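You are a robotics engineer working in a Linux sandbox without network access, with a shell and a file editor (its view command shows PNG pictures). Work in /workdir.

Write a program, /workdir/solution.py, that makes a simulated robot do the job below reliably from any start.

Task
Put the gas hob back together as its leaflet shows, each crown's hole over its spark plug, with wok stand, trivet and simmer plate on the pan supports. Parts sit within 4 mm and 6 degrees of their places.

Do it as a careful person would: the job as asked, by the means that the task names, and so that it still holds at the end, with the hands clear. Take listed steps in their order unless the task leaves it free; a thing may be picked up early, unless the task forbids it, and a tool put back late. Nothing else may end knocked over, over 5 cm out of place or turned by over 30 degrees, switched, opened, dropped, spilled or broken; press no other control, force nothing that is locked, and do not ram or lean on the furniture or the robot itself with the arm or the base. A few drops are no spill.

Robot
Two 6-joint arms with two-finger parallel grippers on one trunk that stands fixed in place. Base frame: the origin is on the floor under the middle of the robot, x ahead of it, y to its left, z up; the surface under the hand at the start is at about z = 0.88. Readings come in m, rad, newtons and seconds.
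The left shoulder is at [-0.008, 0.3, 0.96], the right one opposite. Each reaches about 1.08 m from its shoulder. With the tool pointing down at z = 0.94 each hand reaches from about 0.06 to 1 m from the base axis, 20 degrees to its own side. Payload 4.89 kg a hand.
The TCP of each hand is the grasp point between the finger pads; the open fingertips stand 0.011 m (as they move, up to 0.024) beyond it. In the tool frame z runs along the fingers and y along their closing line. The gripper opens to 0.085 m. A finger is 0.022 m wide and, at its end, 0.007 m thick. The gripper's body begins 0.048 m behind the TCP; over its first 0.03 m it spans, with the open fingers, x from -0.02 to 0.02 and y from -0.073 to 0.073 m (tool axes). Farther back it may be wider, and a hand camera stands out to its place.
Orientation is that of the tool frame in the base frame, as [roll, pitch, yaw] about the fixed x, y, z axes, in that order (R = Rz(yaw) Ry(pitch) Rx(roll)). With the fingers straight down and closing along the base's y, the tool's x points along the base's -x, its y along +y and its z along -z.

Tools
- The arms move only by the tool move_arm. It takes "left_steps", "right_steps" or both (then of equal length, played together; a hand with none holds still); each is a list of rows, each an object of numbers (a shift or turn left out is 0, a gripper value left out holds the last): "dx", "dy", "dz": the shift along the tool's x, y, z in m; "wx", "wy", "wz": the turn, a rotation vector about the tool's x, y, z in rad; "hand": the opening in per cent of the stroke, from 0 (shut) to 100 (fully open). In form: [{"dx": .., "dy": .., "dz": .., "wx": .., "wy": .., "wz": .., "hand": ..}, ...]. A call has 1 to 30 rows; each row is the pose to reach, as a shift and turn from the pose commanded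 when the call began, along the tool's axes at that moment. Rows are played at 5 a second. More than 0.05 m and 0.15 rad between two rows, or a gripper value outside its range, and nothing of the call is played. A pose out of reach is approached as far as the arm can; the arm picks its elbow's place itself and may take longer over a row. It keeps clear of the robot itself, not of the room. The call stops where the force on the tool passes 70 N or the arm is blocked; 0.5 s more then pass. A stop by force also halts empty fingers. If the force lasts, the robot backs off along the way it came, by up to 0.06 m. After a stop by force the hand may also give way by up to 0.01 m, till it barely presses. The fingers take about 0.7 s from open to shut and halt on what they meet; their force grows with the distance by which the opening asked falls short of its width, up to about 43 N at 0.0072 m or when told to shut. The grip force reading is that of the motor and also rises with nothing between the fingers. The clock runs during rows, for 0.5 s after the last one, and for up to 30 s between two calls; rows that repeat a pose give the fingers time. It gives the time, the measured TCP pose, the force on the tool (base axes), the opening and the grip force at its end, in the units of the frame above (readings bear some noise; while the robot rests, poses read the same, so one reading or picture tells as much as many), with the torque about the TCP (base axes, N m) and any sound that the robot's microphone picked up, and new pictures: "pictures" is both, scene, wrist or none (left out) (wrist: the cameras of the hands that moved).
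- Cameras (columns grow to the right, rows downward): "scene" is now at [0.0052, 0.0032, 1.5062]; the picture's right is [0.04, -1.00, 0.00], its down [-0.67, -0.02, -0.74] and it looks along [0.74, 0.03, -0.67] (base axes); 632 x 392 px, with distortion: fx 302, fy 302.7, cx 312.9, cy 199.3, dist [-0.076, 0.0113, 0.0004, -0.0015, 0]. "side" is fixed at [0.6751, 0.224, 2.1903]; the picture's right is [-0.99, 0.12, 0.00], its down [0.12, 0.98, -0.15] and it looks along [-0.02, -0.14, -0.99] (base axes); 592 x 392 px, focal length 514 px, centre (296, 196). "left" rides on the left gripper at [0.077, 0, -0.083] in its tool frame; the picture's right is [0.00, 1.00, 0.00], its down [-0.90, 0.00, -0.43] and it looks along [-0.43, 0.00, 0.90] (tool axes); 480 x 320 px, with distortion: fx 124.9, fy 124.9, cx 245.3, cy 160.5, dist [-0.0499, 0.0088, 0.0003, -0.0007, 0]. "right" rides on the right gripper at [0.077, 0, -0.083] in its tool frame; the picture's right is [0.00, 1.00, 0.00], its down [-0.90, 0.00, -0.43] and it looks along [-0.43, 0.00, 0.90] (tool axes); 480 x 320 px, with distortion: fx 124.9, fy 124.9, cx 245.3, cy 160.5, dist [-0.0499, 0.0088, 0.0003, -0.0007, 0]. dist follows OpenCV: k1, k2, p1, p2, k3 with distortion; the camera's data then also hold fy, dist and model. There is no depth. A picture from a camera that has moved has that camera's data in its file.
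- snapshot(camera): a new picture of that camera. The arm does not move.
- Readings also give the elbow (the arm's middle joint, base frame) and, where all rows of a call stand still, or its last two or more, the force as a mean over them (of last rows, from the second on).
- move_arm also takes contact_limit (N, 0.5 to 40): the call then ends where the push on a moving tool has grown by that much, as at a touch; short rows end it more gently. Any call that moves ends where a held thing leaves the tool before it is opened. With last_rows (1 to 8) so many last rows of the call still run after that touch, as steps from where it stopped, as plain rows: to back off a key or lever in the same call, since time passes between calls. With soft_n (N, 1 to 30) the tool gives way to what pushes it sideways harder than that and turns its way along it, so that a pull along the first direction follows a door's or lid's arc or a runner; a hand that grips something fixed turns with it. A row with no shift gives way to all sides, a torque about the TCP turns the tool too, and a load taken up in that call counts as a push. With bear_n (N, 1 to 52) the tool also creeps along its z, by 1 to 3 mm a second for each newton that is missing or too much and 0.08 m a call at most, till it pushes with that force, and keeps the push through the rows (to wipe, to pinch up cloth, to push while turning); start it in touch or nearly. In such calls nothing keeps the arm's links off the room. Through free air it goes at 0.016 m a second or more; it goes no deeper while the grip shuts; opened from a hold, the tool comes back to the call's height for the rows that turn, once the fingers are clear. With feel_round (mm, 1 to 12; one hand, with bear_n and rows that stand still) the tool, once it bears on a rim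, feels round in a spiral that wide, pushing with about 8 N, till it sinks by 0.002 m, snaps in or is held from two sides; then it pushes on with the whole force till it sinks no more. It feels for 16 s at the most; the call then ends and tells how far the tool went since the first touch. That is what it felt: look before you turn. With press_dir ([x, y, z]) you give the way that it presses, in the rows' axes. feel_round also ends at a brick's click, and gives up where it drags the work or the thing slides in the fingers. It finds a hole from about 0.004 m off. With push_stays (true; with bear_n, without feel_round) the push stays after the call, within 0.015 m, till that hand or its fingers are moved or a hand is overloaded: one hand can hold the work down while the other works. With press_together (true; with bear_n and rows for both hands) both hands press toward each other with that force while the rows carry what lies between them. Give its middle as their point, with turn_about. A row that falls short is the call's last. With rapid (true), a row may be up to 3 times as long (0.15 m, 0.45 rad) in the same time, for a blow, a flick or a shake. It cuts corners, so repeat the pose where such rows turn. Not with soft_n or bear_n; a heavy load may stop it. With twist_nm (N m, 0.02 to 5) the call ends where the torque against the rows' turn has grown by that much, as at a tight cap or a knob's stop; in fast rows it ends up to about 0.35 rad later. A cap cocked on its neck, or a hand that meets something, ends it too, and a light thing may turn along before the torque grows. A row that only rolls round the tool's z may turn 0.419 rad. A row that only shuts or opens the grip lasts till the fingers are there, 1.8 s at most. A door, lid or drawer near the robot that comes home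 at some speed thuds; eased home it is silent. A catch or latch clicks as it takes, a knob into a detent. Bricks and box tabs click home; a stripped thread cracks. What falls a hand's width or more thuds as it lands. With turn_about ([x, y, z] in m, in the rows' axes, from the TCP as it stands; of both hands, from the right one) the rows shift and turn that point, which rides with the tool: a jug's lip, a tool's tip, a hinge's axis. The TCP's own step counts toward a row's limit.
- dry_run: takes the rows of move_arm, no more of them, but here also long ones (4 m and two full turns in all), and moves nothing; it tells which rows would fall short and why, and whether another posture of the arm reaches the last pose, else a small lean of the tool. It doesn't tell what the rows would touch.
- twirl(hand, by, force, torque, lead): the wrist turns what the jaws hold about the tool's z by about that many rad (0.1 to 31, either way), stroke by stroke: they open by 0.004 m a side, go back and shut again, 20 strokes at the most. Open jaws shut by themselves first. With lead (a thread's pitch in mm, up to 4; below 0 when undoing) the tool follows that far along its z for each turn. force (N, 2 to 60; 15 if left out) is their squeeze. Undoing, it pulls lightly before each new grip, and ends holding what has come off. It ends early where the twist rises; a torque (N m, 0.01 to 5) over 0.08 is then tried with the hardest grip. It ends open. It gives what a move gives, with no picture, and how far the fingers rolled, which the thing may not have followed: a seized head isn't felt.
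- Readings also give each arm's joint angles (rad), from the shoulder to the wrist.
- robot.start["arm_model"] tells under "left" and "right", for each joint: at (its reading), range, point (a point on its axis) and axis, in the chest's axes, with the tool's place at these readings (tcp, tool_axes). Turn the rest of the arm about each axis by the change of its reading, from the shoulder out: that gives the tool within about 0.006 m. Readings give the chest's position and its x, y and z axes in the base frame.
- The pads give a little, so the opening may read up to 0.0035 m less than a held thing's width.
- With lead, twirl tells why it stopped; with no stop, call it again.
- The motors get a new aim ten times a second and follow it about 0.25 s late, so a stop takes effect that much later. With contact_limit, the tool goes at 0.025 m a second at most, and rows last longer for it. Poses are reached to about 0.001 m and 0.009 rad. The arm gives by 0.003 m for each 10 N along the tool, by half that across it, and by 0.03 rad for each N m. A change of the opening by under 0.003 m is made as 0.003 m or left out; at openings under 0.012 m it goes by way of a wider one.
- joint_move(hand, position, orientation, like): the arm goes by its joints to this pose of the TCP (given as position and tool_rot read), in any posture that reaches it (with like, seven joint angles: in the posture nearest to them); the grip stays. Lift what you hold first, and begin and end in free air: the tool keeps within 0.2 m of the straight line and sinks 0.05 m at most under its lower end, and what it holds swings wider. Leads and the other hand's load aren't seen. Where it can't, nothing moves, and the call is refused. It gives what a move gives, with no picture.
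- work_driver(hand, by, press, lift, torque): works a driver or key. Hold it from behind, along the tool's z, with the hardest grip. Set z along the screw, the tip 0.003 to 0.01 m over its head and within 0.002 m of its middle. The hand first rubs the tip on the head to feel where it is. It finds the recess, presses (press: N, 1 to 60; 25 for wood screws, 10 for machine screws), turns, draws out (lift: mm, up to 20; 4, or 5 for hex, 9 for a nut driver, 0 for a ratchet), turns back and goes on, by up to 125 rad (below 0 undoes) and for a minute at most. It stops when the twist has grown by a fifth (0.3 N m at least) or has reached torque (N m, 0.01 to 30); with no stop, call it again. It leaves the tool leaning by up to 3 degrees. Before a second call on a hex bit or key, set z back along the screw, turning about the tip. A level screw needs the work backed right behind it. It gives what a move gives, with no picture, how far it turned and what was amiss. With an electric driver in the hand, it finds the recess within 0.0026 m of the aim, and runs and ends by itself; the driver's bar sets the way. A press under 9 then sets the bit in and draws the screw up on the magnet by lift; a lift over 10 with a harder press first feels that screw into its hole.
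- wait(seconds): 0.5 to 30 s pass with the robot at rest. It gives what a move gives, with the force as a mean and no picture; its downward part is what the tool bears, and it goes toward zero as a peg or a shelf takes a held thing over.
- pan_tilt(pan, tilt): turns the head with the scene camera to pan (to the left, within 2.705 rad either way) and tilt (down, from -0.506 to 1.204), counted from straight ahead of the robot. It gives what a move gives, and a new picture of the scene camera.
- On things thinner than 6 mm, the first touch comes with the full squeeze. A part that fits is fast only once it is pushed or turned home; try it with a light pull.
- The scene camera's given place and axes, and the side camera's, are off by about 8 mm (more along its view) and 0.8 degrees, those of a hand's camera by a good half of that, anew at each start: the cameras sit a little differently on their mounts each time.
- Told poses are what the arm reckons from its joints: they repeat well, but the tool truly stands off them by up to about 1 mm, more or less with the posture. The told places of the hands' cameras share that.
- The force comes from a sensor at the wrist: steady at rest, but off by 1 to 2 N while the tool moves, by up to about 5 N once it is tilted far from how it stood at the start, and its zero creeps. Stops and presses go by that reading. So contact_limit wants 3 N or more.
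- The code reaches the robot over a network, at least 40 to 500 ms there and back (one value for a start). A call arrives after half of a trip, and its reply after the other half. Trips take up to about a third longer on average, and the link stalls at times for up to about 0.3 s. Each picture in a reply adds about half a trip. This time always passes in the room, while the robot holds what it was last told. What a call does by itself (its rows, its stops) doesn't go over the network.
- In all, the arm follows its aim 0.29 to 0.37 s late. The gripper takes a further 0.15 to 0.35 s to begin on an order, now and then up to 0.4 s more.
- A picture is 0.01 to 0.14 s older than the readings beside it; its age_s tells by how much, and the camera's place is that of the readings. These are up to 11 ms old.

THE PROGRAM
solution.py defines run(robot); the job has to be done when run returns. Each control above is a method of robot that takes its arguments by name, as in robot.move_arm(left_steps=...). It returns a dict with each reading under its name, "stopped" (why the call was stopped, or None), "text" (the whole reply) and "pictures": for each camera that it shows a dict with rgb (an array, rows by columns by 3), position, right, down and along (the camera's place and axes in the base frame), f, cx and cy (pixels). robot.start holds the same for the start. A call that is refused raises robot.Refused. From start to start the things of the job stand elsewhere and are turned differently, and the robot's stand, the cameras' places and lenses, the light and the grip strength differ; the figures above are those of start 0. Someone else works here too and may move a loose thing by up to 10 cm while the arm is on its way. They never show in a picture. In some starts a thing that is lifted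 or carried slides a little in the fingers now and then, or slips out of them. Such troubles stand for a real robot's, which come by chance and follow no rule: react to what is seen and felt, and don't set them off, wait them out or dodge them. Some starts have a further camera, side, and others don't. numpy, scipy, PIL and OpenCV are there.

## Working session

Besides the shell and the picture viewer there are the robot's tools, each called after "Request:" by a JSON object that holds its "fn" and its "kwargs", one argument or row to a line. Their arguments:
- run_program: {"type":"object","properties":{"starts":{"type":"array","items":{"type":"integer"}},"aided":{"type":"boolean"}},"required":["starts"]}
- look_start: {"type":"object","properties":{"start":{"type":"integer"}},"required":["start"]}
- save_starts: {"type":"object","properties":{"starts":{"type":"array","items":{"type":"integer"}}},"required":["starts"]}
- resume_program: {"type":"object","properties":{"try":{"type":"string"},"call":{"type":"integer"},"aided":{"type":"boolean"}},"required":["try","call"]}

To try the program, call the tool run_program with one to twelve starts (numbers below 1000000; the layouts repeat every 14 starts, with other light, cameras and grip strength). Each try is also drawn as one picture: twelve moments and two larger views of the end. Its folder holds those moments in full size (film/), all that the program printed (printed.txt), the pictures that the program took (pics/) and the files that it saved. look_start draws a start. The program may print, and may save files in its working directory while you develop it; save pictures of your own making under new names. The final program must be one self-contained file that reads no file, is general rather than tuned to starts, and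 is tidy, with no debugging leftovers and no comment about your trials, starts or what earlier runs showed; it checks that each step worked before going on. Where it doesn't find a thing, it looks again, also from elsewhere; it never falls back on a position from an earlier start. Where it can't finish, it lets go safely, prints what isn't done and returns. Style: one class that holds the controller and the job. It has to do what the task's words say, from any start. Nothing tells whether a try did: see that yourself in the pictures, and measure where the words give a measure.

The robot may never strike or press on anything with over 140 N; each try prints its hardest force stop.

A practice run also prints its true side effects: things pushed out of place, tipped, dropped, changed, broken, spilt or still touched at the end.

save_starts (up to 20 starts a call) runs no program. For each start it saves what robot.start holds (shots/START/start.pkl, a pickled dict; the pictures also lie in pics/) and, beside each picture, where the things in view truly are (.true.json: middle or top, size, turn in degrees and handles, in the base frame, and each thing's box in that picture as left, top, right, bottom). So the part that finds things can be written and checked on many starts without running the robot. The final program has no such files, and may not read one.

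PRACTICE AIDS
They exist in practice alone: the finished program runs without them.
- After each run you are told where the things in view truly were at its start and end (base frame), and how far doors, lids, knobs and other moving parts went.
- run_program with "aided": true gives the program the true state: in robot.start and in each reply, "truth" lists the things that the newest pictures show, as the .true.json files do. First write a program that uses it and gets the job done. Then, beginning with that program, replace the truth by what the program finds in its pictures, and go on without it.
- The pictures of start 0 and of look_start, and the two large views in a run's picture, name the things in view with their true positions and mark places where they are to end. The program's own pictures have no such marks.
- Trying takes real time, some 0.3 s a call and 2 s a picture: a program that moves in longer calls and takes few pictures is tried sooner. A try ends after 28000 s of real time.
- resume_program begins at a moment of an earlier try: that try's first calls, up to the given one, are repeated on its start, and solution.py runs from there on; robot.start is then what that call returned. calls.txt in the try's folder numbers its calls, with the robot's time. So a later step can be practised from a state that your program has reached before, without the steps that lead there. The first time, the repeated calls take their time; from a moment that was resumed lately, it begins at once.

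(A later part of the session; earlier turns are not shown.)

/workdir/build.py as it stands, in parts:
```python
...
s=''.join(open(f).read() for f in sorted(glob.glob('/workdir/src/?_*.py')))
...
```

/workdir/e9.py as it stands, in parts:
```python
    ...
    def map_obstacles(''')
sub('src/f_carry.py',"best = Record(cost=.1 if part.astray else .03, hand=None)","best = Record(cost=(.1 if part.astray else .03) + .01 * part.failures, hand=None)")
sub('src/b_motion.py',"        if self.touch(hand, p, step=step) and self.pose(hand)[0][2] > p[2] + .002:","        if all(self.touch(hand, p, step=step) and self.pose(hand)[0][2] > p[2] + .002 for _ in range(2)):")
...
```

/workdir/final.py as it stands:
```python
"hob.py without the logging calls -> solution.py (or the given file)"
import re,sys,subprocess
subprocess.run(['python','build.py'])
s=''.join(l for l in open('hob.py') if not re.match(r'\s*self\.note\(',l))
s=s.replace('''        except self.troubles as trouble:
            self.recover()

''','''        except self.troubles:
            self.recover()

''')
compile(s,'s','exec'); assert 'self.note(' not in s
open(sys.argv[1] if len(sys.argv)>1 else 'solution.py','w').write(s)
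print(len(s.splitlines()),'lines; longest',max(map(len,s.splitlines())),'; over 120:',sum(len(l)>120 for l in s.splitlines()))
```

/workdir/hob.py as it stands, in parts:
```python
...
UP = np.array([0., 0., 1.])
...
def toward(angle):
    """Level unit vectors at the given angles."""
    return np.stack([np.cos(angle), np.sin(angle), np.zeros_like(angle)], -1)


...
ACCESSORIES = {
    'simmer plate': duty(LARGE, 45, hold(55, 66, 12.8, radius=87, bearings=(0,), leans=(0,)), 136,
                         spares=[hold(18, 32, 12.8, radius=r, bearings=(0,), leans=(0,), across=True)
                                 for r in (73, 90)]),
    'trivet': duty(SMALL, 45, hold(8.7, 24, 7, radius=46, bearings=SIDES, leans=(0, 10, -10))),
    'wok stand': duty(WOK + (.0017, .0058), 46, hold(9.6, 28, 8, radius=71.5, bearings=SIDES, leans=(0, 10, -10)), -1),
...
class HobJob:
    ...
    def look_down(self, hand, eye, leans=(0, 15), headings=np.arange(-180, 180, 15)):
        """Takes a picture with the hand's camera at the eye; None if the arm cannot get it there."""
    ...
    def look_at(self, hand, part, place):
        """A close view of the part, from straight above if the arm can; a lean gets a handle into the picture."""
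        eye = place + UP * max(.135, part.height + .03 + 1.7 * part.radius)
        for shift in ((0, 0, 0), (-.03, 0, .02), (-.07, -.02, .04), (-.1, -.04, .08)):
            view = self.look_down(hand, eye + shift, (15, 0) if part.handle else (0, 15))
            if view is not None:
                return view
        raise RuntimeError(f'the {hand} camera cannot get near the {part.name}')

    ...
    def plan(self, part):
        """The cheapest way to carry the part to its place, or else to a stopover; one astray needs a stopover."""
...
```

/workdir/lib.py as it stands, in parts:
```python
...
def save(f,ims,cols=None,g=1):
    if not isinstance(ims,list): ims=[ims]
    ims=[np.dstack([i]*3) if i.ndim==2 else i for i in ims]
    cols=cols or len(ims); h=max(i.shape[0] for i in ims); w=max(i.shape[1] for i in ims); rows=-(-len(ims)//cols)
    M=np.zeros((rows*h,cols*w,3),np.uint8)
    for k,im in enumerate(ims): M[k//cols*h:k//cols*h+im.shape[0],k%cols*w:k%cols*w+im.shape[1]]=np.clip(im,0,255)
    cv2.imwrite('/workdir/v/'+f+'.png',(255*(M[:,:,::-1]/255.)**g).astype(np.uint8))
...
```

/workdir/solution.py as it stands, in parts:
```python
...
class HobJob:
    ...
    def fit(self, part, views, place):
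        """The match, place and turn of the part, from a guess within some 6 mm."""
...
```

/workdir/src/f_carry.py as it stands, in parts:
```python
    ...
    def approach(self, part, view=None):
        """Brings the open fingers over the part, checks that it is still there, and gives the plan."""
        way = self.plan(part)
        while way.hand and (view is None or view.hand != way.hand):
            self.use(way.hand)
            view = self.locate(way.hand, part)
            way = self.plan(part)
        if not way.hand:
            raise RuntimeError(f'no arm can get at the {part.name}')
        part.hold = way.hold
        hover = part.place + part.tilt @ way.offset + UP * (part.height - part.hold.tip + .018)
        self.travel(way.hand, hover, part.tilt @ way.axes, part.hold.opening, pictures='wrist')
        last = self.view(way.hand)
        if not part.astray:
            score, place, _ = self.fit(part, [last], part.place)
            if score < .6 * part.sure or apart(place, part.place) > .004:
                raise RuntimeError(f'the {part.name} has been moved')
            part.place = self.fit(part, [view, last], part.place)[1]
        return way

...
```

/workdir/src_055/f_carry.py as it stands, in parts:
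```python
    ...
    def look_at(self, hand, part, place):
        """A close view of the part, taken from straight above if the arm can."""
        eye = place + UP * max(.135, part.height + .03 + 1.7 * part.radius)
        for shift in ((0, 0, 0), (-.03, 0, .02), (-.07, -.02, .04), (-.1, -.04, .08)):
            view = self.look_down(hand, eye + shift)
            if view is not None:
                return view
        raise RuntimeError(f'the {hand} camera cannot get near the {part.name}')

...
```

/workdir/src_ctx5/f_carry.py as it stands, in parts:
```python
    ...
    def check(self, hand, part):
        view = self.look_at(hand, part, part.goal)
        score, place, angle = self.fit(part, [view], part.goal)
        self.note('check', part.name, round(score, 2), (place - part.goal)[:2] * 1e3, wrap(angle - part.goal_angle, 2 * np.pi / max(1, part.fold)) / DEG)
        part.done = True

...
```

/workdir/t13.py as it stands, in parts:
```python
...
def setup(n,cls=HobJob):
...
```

```bash
cd /workdir && ls runs/062*/pics | tail -24 | grep png | tr '\n' ' '; grep -n "def look_down" -A16 hob.py; grep -n "    def fit(" -A32 hob.py; grep -n "    def match" -A40 hob.py | head -80
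```

```text
510_right.png 511_right.png 512_right.png 524_right.png 527_right.png 528_right.png 529_right.png 530_right.png 533_right.png 535_right.png 840:    def look_down(self, hand, eye, leans=(0, 15), headings=np.arange(-180, 180, 15)):
841-        """Takes a picture with the hand's camera at the eye; None if the arm cannot get it there."""
842-        for lean in leans:
843-            poses = [(eye - R @ CAMERA_AT, R) for R in (down(a * DEG, lean * DEG) for a in headings)]
844-            cost, k = self.freest(hand, poses, STROKE)
845-            if cost < .003:
846-                self.travel(hand, *poses[k], STROKE, pictures='wrist')
847-                return self.view(hand)
848-        return None
849-
850-    def use(self, hand):
851-        """Gets the other arm out of the way, and this one calibrated."""
852-        for other in HANDS:
853-            if other != hand:
854-                self.park(other)
855-        self.hand = hand
856-        if not self.arms[hand].calibrated:
927:    def fit(self, part, views, place):
928-        """The match, place and turn of the part, from a guess within some 6 mm."""
929-        for span, pitch in ((.0075, .0015), (.0015, .0005)):
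930-            places = self.grid(place[:2] - span, place[:2] + span, pitch, place[2]).reshape(-1, 3)
931-            place = places[self.match(part, views, places, np.zeros(len(places)), ~part.marks).argmax()]
932-        angle = 0.
933-        if part.fold:
934-            angles = np.arange(0, 360 / part.fold, 1.5) * DEG
935-            angle = angles[self.match(part, views, np.tile(place, (len(angles), 1)), angles, part.marks).argmax()]
936-        steps = np.stack(np.meshgrid(*[[0, -1, 1]] * 3), -1).reshape(-1, 3)
937-        for size in np.repeat([.0006, .0003], 4):
938-            places, angles = place + steps * [size, size, 0], angle + steps[:, 2] * size / .03
939-            scores = self.match(part, views, places, angles)
940-            place, angle = places[scores.argmax()], angles[scores.argmax()]
941-        return scores.max(), place, angle
942-
943-    def search(self, part, views, low, high):
944-        """The best fit of the part in a region of the counter; a handle counts most, as it shows best."""
945-        fits = []
946-        for rough, guess in self.spot(part, views, low, high):
947-            score, place, angle = fit = self.fit(part, views, guess)
948-            handle = part.handle and self.match(part, views, place[None], np.array([angle]), part.marks)[0]
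949-            fits.append((rough / 2 + score + 1.5 * handle, fit))
950-        return max(fits, key=lambda pair: pair[0])[1]
951-
952-    def rest_range(self, part, table):
953-        """Between which heights the middle of the part may come to rest over each place of a table."""
954-        heights = np.maximum(self.relief(part.name, part.after), 0)
955-        if not part.covers:
956-            return -1, self.depth(maximum_filter(heights, 2 * int(part.radius / MAP_PITCH)), table) + .003
957-        disc = part.radius * np.vstack([k * toward(np.arange(0, 2 * np.pi, .2 / k)) for k in (.3, .65, .93)])
958-        under = self.depth(heights, table[..., None, :] + disc)
959-        rest = np.min([(under - disc[:, :2] @ slope).max(-1) for slope in product(np.arange(-4, 5) * .1, repeat=2)], 0)
920:    def match(self, part, views, places, angles, chosen=slice(None)):
921-        """How well the part's edges show in the views, for each of its trial poses."""
922-        pairs = part.pairs[:, chosen].reshape(-1, 3)
923-        turned = np.exp(1j * angles)[:, None] * (pairs @ [1, 1j, 0])
924-        points = np.dstack([turned.real, turned.imag, np.broadcast_to(pairs[:, 2], turned.shape)])
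925-        return self.contrast(views, points + places[:, None], part.signs[chosen])
926-
927-    def fit(self, part, views, place):
928-        """The match, place and turn of the part, from a guess within some 6 mm."""
929-        for span, pitch in ((.0075, .0015), (.0015, .0005)):
930-            places = self.grid(place[:2] - span, place[:2] + span, pitch, place[2]).reshape(-1, 3)
931-            place = places[self.match(part, views, places, np.zeros(len(places)), ~part.marks).argmax()]
932-        angle = 0.
933-        if part.fold:
934-            angles = np.arange(0, 360 / part.fold, 1.5) * DEG
935-            angle = angles[self.match(part, views, np.tile(place, (len(angles), 1)), angles, part.marks).argmax()]
936-        steps = np.stack(np.meshgrid(*[[0, -1, 1]] * 3), -1).reshape(-1, 3)
937-        for size in np.repeat([.0006, .0003], 4):
938-            places, angles = place + steps * [size, size, 0], angle + steps[:, 2] * size / .03
939-            scores = self.match(part, views, places, angles)
940-            place, angle = places[scores.argmax()], angles[scores.argmax()]
941-        return scores.max(), place, angle
942-
943-    def search(self, part, views, low, high):
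944-        """The best fit of the part in a region of the counter; a handle counts most, as it shows best."""
945-        fits = []
946-        for rough, guess in self.spot(part, views, low, high):
947-            score, place, angle = fit = self.fit(part, views, guess)
948-            handle = part.handle and self.match(part, views, place[None], np.array([angle]), part.marks)[0]
949-            fits.append((rough / 2 + score + 1.5 * handle, fit))
950-        return max(fits, key=lambda pair: pair[0])[1]
951-
952-    def rest_range(self, part, table):
953-        """Between which heights the middle of the part may come to rest over each place of a table."""
954-        heights = np.maximum(self.relief(part.name, part.after), 0)
955-        if not part.covers:
956-            return -1, self.depth(maximum_filter(heights, 2 * int(part.radius / MAP_PITCH)), table) + .003
957-        disc = part.radius * np.vstack([k * toward(np.arange(0, 2 * np.pi, .2 / k)) for k in (.3, .65, .93)])
958-        under = self.depth(heights, table[..., None, :] + disc)
959-        rest = np.min([(under - disc[:, :2] @ slope).max(-1) for slope in product(np.arange(-4, 5) * .1, repeat=2)], 0)
960-        return -maximum_filter(-rest, 3), maximum_filter(rest, 5)
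```

```bash
cd /workdir && ls runs/062*/pics | grep png | tail -14 | tr '\n' ' '; python - <<'E'
from PIL import Image
import glob
f=sorted(glob.glob('/workdir/runs/062_start1025/pics/*_right.png'))
f=[x for x in f if int(x.split('/')[-1][:3])>=510][:8]
print(f)
im=Image.new('RGB',(480*3,320*2))
for k,x in enumerate([f[0],f[1],f[2],f[3],f[4],f[5]]): im.paste(Image.open(x),(480*(k%3),320*(k//3)))
im.save('/workdir/v062.png')
E
```

```text
510_right.png 511_right.png 512_right.png 524_right.png 527_right.png 528_right.png 529_right.png 530_right.png 533_right.png 535_right.png ['/workdir/runs/062_start1025/pics/510_right.png', '/workdir/runs/062_start1025/pics/511_right.png', '/workdir/runs/062_start1025/pics/512_right.png', '/workdir/runs/062_start1025/pics/524_right.png', '/workdir/runs/062_start1025/pics/527_right.png', '/workdir/runs/062_start1025/pics/528_right.png', '/workdir/runs/062_start1025/pics/529_right.png', '/workdir/runs/062_start1025/pics/530_right.png']
```

View /workdir/v062.png

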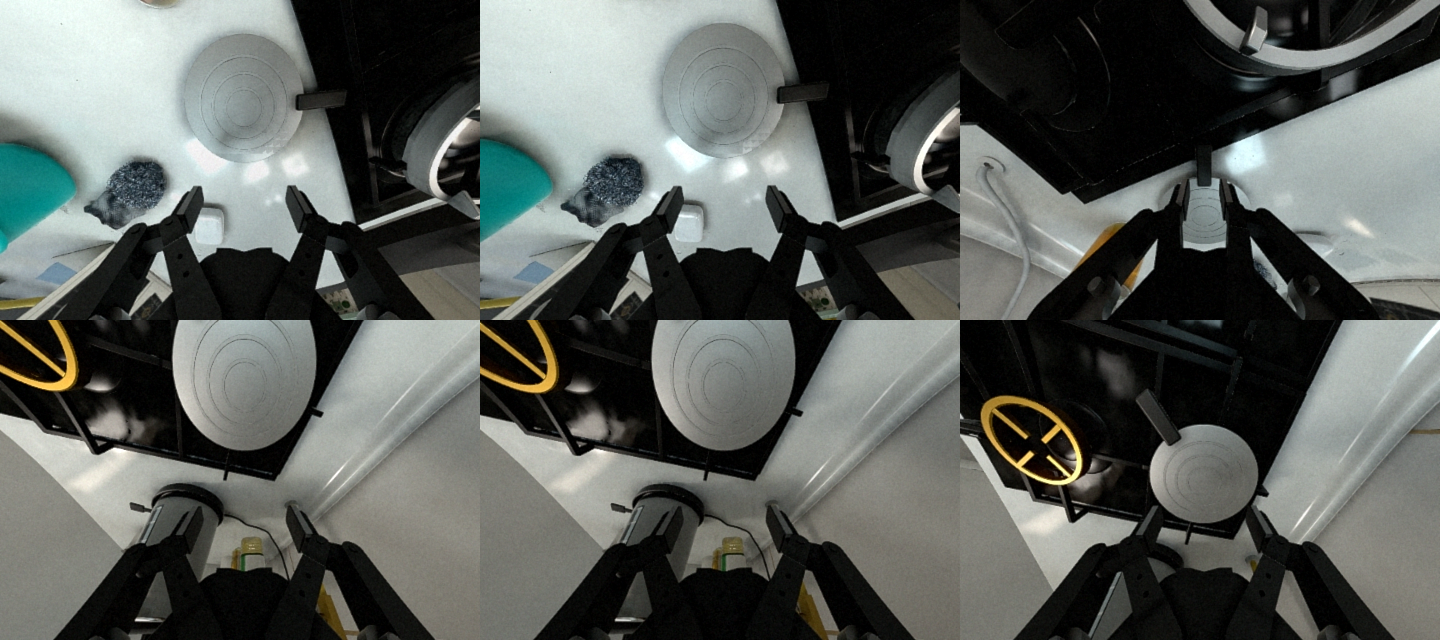

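```bash
cd /workdir && python - <<'E'
p='src/f_carry.py'; s=open(p).read()
a='''        """A close view of the part, from straight above if the arm can; a lean gets a handle into the picture."""
        eye = place + UP * max(.135, part.height + .03 + 1.7 * part.radius)
'''
b='''        """A close view of the part and its handle, taken from straight above if the arm can."""
        eye = place + part.handle / 4 * toward(part.angle) + UP * max(.135, part.height + .03 + 1.7 * part.radius)
'''
assert a in s; s=s.replace(a,b)
a="self.look_down(hand, eye + shift, (15, 0) if part.handle else (0, 15))"
assert a in s; s=s.replace(a,"self.look_down(hand, eye + shift)")
open(p,'w').write(s)
E
python build.py; grep -n "def shape" -A22 hob.py | grep -n "handle"; grep -n "look_at(" hob.py; printf "import sys; sys.path.insert(0,'/workdir')\nfrom platejob import run\n" > solution.py
```

```text
1:103:def shape(radius, height, outline, tones, rings, bars=(), fold=0, sure=.2, handle=0):
9:111-    handle: how far out the middle of its handle lies, if it has one.
22:124-                marks=marks, fold=fold, sure=sure, handle=handle / 1e3)
1041:    def look_at(self, hand, part, place):
1053:            guess, view = part.place, self.look_at(hand, part, part.place)
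1065:        views = [self.look_at(hand, part, at(middle, max(part.goal[2], .025)))]
1294:        view = self.look_at(self.hand_for(part.goal), part, part.goal)
```

Request:
{"fn": "resume_program", "kwargs": {
  "try": "057_start1025",
  "call": 450,
  "aided": true
}}

```text
start 1025: the program ran to its end; ended at 1323 s after 25 calls; force stops 0; side effects: none; picture: runs/063_start1025/film.png
truly, at the start (base frame, m): medium burner crown middle [0.918, 0.2, 0.889], turned -25.0 degrees; medium burner cap middle [0.809, 0.038, 0.882], turned -90.0 degrees; wok burner crown middle [0.577, 0.379, 0.891], turned -72.0 degrees; wok centre cap middle [0.574, 0.165, 0.882], turned -90.0 degrees; wok burner ring middle [0.577, 0.077, 0.883], turned -90.0 degrees; large burner crown middle [0.795, 0.193, 0.889], turned -153.0 degrees; large burner cap middle [0.722, 0.067, 0.882], turned -90.0 degrees; small burner crown middle [0.552, 0.238, 0.89], turned 2.0 degrees; small burner cap middle [0.839, 0.098, 0.882], turned -90.0 degrees; left pan support middle [1.031, -0.18, 1.077], turned -89.0 degrees; right pan support middle [1.031, -0.461, 1.078], turned -90.0 degrees; wok stand middle [0.361, 0.353, 0.901], turned -81.0 degrees; brass trivet middle [0.436, 0.096, 0.888], turned -91.0 degrees; simmer plate middle [0.351, 0.171, 0.89], turned 131.0 degrees; hood fan switch middle [0.614, -0.226, 1.609], slid to 0.0 (shut 0.0, open 0.028); hood light switch middle [0.614, -0.326, 1.609], slid to 0.0 (shut 0.0, open 0.028)
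truly, at the end (base frame, m): medium burner cap middle [0.855, -0.14, 0.91], turned -90.0 degrees; wok burner crown middle [0.656, -0.127, 0.904], turned -88.0 degrees; wok centre cap middle [0.655, -0.127, 0.916], turned -61.0 degrees; wok burner ring middle [0.656, -0.127, 0.916], turned -89.0 degrees; large burner crown middle [0.854, -0.453, 0.9], turned -20.0 degrees; large burner cap middle [0.854, -0.451, 0.91], turned -93.0 degrees; small burner crown middle [0.654, -0.453, 0.897], turned -16.0 degrees; small burner cap middle [0.654, -0.452, 0.908], turned -91.0 degrees; left pan support middle [0.755, -0.168, 0.909], turned -91.0 degrees; right pan support middle [0.754, -0.452, 0.907], turned -90.0 degrees; wok stand middle [0.657, -0.121, 0.947], turned -91.0 degrees; brass trivet middle [0.654, -0.453, 0.933], turned -90.0 degrees; simmer plate middle [0.844, -0.443, 0.934], turned -90.0 degrees; large burner knob middle [0.533, -0.47, 0.896], turned to 0.0 degrees (shut 0.0, open 270.0); small burner knob middle [0.533, -0.41, 0.896], turned to 0.0 degrees (shut 0.0, open 270.0); hob leaflet middle [0.524, 0.615, 1.014], turned -12.0 degrees
truly, parts that move: hood fan switch slides from 0 (shut) to 28 (open) mm: 0 at the start, 0 to 0 on the way, 0 at the end; hood light switch slides from 0 (shut) to 28 (open) mm: 0 at the start, 0 to 0 on the way, 0 at the end; top pan unit pan drawer slides from 0 (shut) to 475 (open) mm: 0 at the start, 0 to 0 on the way, 0 at the end; medium burner knob turns from 0 (shut) to 270 (open) degrees: 0 at the start, 0 to 0 on the way, 0 at the end; small burner knob turns from 0 (shut) to 270 (open) degrees: 0 at the start, 0 to 0 on the way, 0 at the end; gas cock turns from 90 (shut) to 0 (open) degrees: 90 at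 the start, 90 to 90 on the way, 90 at the end; kettle lid turns from 0 (shut) to 82 (open) degrees: -0 at the start, -0 to -0 on the way, -0 at the end; large burner knob turns from 0 (shut) to 270 (open) degrees: 0 at the start, 0 to 0 on the way, 0 at the end
Setback with the simmer plate at 1255 s: the simmer plate has been moved
```

```bash
cd /workdir && cp final_055.py solution.py && cut -c1-170 runs/063*/log.txt; python - <<'E'
from PIL import Image
import glob
f=sorted(glob.glob('/workdir/runs/063_start1025/pics/*_right.png'))
f=[x for x in f if int(x.split('/')[-1][:3])>=511][:6]
print([x[-13:] for x in f])
im=Image.new('RGB',(480*3,320*2))
for k,x in enumerate(f): im.paste(Image.open(x),(480*(k%3),320*(k//3)))
im.save('/workdir/v063.png')
E
```

```text
1245 ## CARRY simmer plate (65.0 380.0 0.0) | (64.5 365.0 10.0) y22 t0
1250 r measure/look_at/travel (-11.2 398.8 77.9) dz-0.1 w84.7 F(-0 1 -1) (64.5 365.0 10.0) y22 t0 
1255 r approach/travel (41.4 309.9 54.2) dz-0.3 w32.3 F(-0 1 0) (64.5 365.0 10.0) y22 t0 
1255 ## TROUBLE the simmer plate has been moved | (64.5 365.0 10.0) y22 t0
1257 r recover (41.4 309.9 54.3) dz0.1 w39.1 F(-0 1 0) (64.5 365.0 10.0) y22 t0 
1259 r recover/slip_off (41.5 310.2 83.9) dz-0.3 w39.1 F(0 1 -0) (64.5 365.0 10.0) y22 t0 
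1259 ## real 19.01 6.32 | (64.5 365.0 10.0) y22 t0
1259 ## CARRY simmer plate (69.7 377.0 0.0) | (64.5 365.0 10.0) y22 t0
1266 r measure/look_at/travel (6.1 411.9 76.9) dz-1.1 w85.1 F(0 1 0) (64.5 365.0 10.0) y22 t0 
1270 r approach/travel (41.4 309.5 55.2) dz0.7 w32.3 F(0 0 0) (64.5 365.0 10.0) y22 t0 
1270 ## take right cost 2.19 lean 0.00 seen (70.2 377.0 0.0) 246.57 to (123.6 -162.0 45.0) -110.57 | (64.5 365.0 10.0) y22 t0
1272 r take (41.3 310.1 39.3) dz-0.2 w32.3 F(1 0 0) (64.5 365.0 10.0) y22 t0 
1273 r descend/<genexpr>/touch (41.4 310.3 37.3) dz0.0 w32.3 F(0 0 0) (64.5 365.0 10.0) y22 t0 
1275 r take/grip (41.3 310.2 37.7) dz0.4 w17.9 F(-0 1 -0) (63.5 365.0 10.0) y22 t0 
1276 r take (40.9 309.5 49.8) dz0.1 w17.9 F(0 1 -2) (63.5 365.0 22.0) y22 t0 
1280 r put/travel/rise (40.6 309.6 154.7) dz0.3 w17.9 F(1 0 -2) (62.5 364.0 122.0) y22 t4 
1284 r put/travel (29.5 94.2 109.9) dz-0.5 w17.9 F(1 1 -3) (86.5 106.0 78.0) y-34 t4 
1288 r put/travel (70.3 -110.9 101.4) dz-1.3 w17.9 F(0 0 -2) (111.5 -152.0 69.0) y-89 t4 
1289 r put (71.3 -111.7 100.8) dz0.1 w17.9 F(0 1 -3) (112.5 -153.0 69.0) y-89 t4 
1292 r put/touch (71.4 -111.0 88.7) dz14.0 w17.9 F(-0 0 -2) (113.5 -153.0 57.0) y-90 t3 TOUCH
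1293 r put/let_go/grip (71.5 -110.7 89.0) dz0.3 w32.3 F(-0 1 -0) (113.5 -153.0 54.0) y-90 t1 
1296 r put/let_go/slip_off (71.3 -111.6 113.4) dz-0.3 w32.3 F(-0 0 -0) (113.5 -153.0 54.0) y-90 t1 
1296 ## real 76.64 12.49 | (113.5 -153.0 54.0) y-90 t1
1296 ## CARRY simmer plate (123.6 -162.0 45.0) | (113.5 -153.0 54.0) y-90 t1
1299 r hunt/look_at/travel (161.5 -201.0 123.1) dz0.1 w84.7 F(0 1 -1) (113.5 -153.0 54.0) y-90 t1 
1302 r locate/hunt/travel (115.2 -154.5 128.7) dz-0.4 w84.7 F(0 1 0) (113.5 -153.0 54.0) y-90 t1 
1304 r locate/hunt/travel (100.8 -253.7 129.7) dz0.9 w84.7 F(0 0 0) (113.5 -153.0 54.0) y-90 t1 
1304 ## hunt 0.68 (122.6 -161.5 45.5) (0.0 -2.0 0.0) 135.00 from (123.6 -162.0 45.0) | (113.5 -153.0 54.0) y-90 t1
1304 ## real 92.28 18.97 | (113.5 -153.0 54.0) y-90 t1
1304 ## CARRY simmer plate (122.6 -161.5 45.5) | (113.5 -153.0 54.0) y-90 t1
1310 r inspect/look_at/travel (162.9 -200.5 122.4) dz-0.6 w84.7 F(-1 0 -0) (113.5 -153.0 54.0) y-90 t1 
1310 ## check simmer plate 0.26 (-0.2 0.5) -0.43 | (113.5 -153.0 54.0) y-90 t1
1310 ## real 98.68 19.95 | (113.5 -153.0 54.0) y-90 t1
1310 ## CARRY trivet (-77.0 -162.5 45.0) | (-76.5 -163.0 53.0) y-90 t1
1313 r inspect/look_at/travel (-23.1 -216.3 97.5) dz0.5 w84.7 F(0 0 0) (-76.5 -163.0 53.0) y-90 t1 
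1313 ## check trivet 0.45 (1.0 -0.2) 0.57 | (-76.5 -163.0 53.0) y-90 t1
1313 ## real 103.23 20.94 | (-76.5 -163.0 53.0) y-90 t1
1313 ## CARRY wok stand (-73.4 169.1 46.0) | (-73.5 169.0 67.0) y-91 t0
1317 r inspect/look_at/travel (0.1 149.7 164.0) dz-1.0 w84.7 F(0 0 1) (-73.5 169.0 67.0) y-91 t0 
1317 ## check wok stand 0.55 (0.4 -0.3) 0.43 | (-73.5 169.0 67.0) y-91 t0
1317 ## real 108.51 21.97 | (-73.5 169.0 67.0) y-91 t0
1319 r withdraw/rise (-0.4 149.3 200.3) dz0.3 w84.7 F(0 0 -0) (-73.5 169.0 67.0) y-91 t0 
1323 r withdraw/park/travel (-378.2 -310.6 238.1) dz-1.9 w84.7 F(0 1 0) (-73.5 169.0 67.0) y-91 t0 
1323 ## real 114.53 22.55 | (-73.5 169.0 67.0) y-91 t0
['511_right.png', '512_right.png', '515_right.png', '516_right.png', '528_right.png', '529_right.png']
```

View /workdir/v063.png

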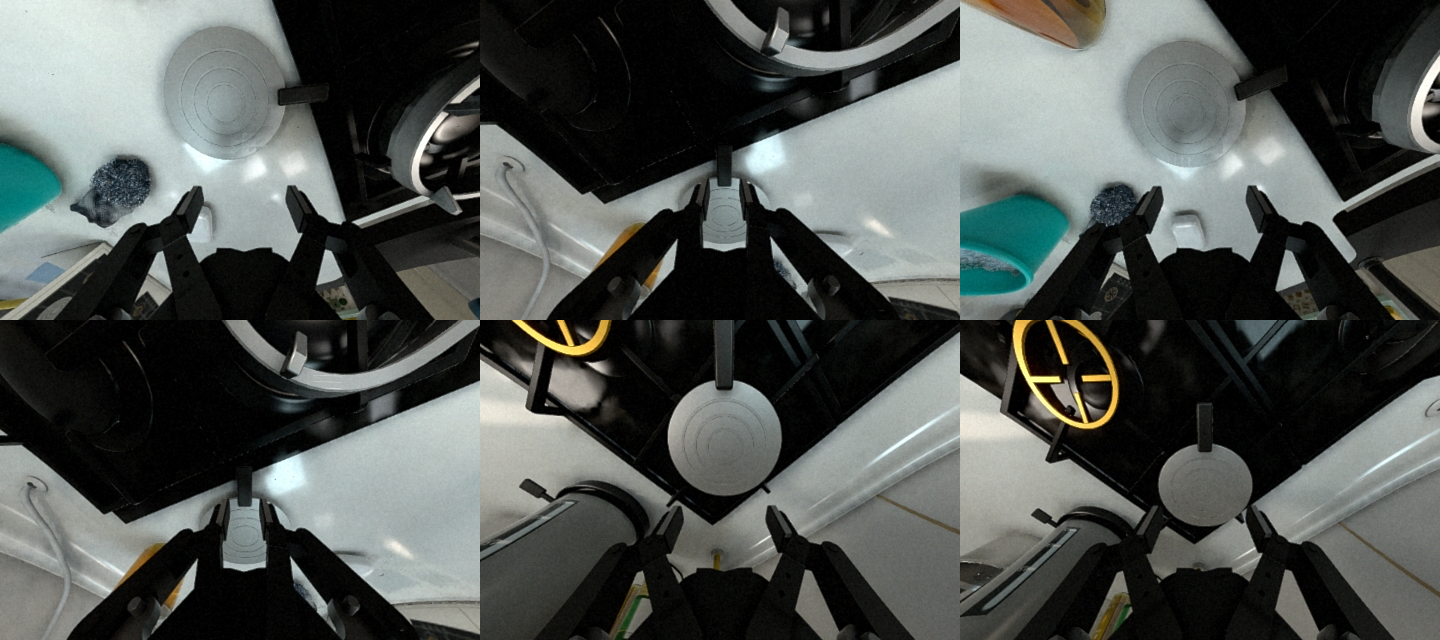

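```bash
cd /workdir && grep -A1 "approach/travel" runs/061*/log.txt | tail -8 | cut -c1-140; cat > t91.py <<'E'
from dev import *
import t13
for n in range(14):
    J=t13.setup(n)
    for k,P in J.parts.items():
        if k not in ACCESSORIES: P.place,P.angle,P.done=P.goal,P.goal_angle,True
    for S in J.supports: S.place,S.done=S.goal,True
    P=J.parts['simmer plate']; out=[]
    for it in range(3):
        w=J.plan(P)
        if not w.hand: out.append('none'); break
        out.append(f"{w.hand} hold{[h is w.hold for h in P.choices].index(True)} c{w.cost*1e3:.1f} {'goal' if w.goal is P.goal else 'stop'}")
        if w.goal is P.goal: break
        P.place,P.angle=w.goal,P.angle+w.turn; P.stops+=1; J.hand=w.hand
    print(n,out)
E
python t91.py
```

```text
1568 r approach/travel (-222.2 478.7 49.5) dz-0.5 w66.5 F(0 0 0) (-168.5 424.0 10.0) y-88 t0 
1568 ## TROUBLE the simmer plate has been moved | (-168.5 424.0 10.0) y-88 t0
--
1580 r approach/travel (-222.3 478.1 49.4) dz-0.6 w66.5 F(0 1 -0) (-168.5 424.0 10.0) y-88 t0 
1580 ## TROUBLE the simmer plate has been moved | (-168.5 424.0 10.0) y-88 t0
--
1593 r approach/travel (-221.5 477.8 50.1) dz0.1 w66.5 F(1 1 0) (-168.5 424.0 10.0) y-88 t0 
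1593 ## TROUBLE the simmer plate has been moved | (-168.5 424.0 10.0) y-88 t0
0 ['right hold0 c0.5 goal']
1 ['right hold0 c0.5 goal']
2 ['right hold0 c0.5 goal']
3 ['right hold0 c0.5 goal']
4 ['right hold0 c0.5 goal']
5 ['right hold0 c0.5 goal']
6 ['right hold0 c0.5 goal']
7 ['right hold0 c0.5 goal']
8 ['right hold0 c0.5 goal']
9 ['right hold0 c0.2 goal']
10 ['right hold0 c0.6 goal']
11 ['right hold0 c0.5 goal']
12 ['right hold0 c0.2 goal']
13 ['right hold0 c0.5 goal']
```

```bash
cd /workdir && python - <<'E'
p='src/f_carry.py'; s=open(p).read()
a='''        """Brings the open fingers over the part, checks that it is still there, and gives the plan."""
'''
b='''        """Brings the open fingers over the part, checks that it is still there, and gives the plan.

        In a spare hold the fingers hide too much of the part for that check.
        """
'''
assert a in s; s=s.replace(a,b)
a='''        if not part.astray:
            score, place, _ = self.fit(part, [last], part.place)'''
b='''        if not part.astray and way.hold is part.choices[0]:
            score, place, _ = self.fit(part, [last], part.place)'''
assert a in s; s=s.replace(a,b)
open(p,'w').write(s)
E
python build.py; python final.py; python -m py_compile solution.py && diff final_055.py solution.py; awk 'length>120' solution.py | wc -l; grep -n "note(\|open(\|pickle\|truth" solution.py; cp solution.py final_064.py; cp -r src src_064
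```

```text
1726 lines; longest 120 ; over 120: 0
175c175
<          leans=(0, 8, -8, 15, -15, 22, -22), inset=4, wedge=0):
---
>          leans=(0, 8, -8, 15, -15, 22, -22), inset=4, wedge=0, across=False):
178,179c178,179
<     The fingers close along a radius, on the point at that radius and one of the bearings, with
<     their low corner at the height tip and that point inset from the corner. A part too wide for
---
>     The fingers close along a radius (or across it), on the point at that radius and one of the bearings,
>     with their low corner at the height tip and that point inset from the corner. A part too wide for
184c184
<         R = down((bearing + side) * DEG, lean * DEG)
---
>         R = down((bearing + side + 90 * across) * DEG, lean * DEG)
192c192
< def duty(burner, seat, hold, angle=0, slack=2, after=None, covers=None):
---
> def duty(burner, seat, hold, angle=0, slack=2, after=None, covers=None, spares=()):
195a196
>     spares: other holds, for where the first one finds no room.
197,198c198,199
<     return dict(goal=at(burner, seat / 1e3), goal_angle=angle * DEG, hold=hold, slack=slack / 1e3,
<                 after=after, covers=covers)
---
>     return dict(goal=at(burner, seat / 1e3), goal_angle=angle * DEG, hold=hold, choices=(hold, *spares),
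>                 slack=slack / 1e3, after=after, covers=covers)
226c227,229
<     'simmer plate': duty(LARGE, 45, hold(55, 66, 12.8, radius=87, bearings=(0,), leans=(0,)), 136),
---
>     'simmer plate': duty(LARGE, 45, hold(55, 66, 12.8, radius=87, bearings=(0,), leans=(0,)), 136,
>                          spares=[hold(18, 32, 12.8, radius=r, bearings=(0,), leans=(0,), across=True)
>                                  for r in (73, 90)]),
1039,1040c1042,1043
<         """A close view of the part, taken from straight above if the arm can."""
<         eye = place + UP * max(.135, part.height + .03 + 1.7 * part.radius)
---
>         """A close view of the part and its handle, taken from straight above if the arm can."""
>         eye = place + part.handle / 4 * toward(part.angle) + UP * max(.135, part.height + .03 + 1.7 * part.radius)
1120,1121c1123
<         heights, cloud = self.relief(part.name), self.cloud(part.hold.opening, 300)
<         seats = self.relief(part.name, part.covers, part.after)
---
>         heights, seats = self.relief(part.name), self.relief(part.name, part.covers, part.after)
1130,1135c1132,1139
<         for cost, p, R in part.hold.poses:
<             p, R = spin(part.angle) @ p, spin(part.angle) @ R
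<             pick = part.place + part.tilt @ p, part.tilt @ R
<             cost += self.crowding(heights, pick[0] + cloud @ pick[1].T) + .02 * abs(pick[1][2, 1])
<             cost += .002 * sum(np.trace(pick[1].T @ tried) > 2.5 for tried in part.tried)
<             picks.append((cost, p, R, pick))
---
>         for rank, hold in enumerate(part.choices):
>             cloud = self.cloud(hold.opening, 300)
>             for cost, p, R in hold.poses:
>                 p, R = spin(part.angle) @ p, spin(part.angle) @ R
>                 pick = part.place + part.tilt @ p, part.tilt @ R
>                 cost += self.crowding(heights, pick[0] + cloud @ pick[1].T) + .02 * abs(pick[1][2, 1])
>                 cost += .002 * (rank + sum(np.trace(pick[1].T @ tried) > 2.5 for tried in part.tried))
>                 picks.append((cost, p, R, pick, hold, cloud))
1137c1141
<         for cost, p, R, pick in sorted(picks, key=lambda pick: pick[0]):
---
>         for cost, p, R, pick, hold, cloud in sorted(picks, key=lambda pick: pick[0]):
1147c1151
<                             best = Record(cost=total, hand=hand, offset=p, axes=R, goal=goal, turn=turn)
---
>                             best = Record(cost=total, hand=hand, hold=hold, offset=p, axes=R, goal=goal, turn=turn)
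1151c1155,1158
<         """Brings the open fingers over the part, checks that it is still there, and gives the plan."""
---
>         """Brings the open fingers over the part, checks that it is still there, and gives the plan.
> 
>         In a spare hold the fingers hide too much of the part for that check.
>         """
1158a1166
>         part.hold = way.hold
1162c1170
<         if not part.astray:
---
>         if not part.astray and way.hold is part.choices[0]:
0
```

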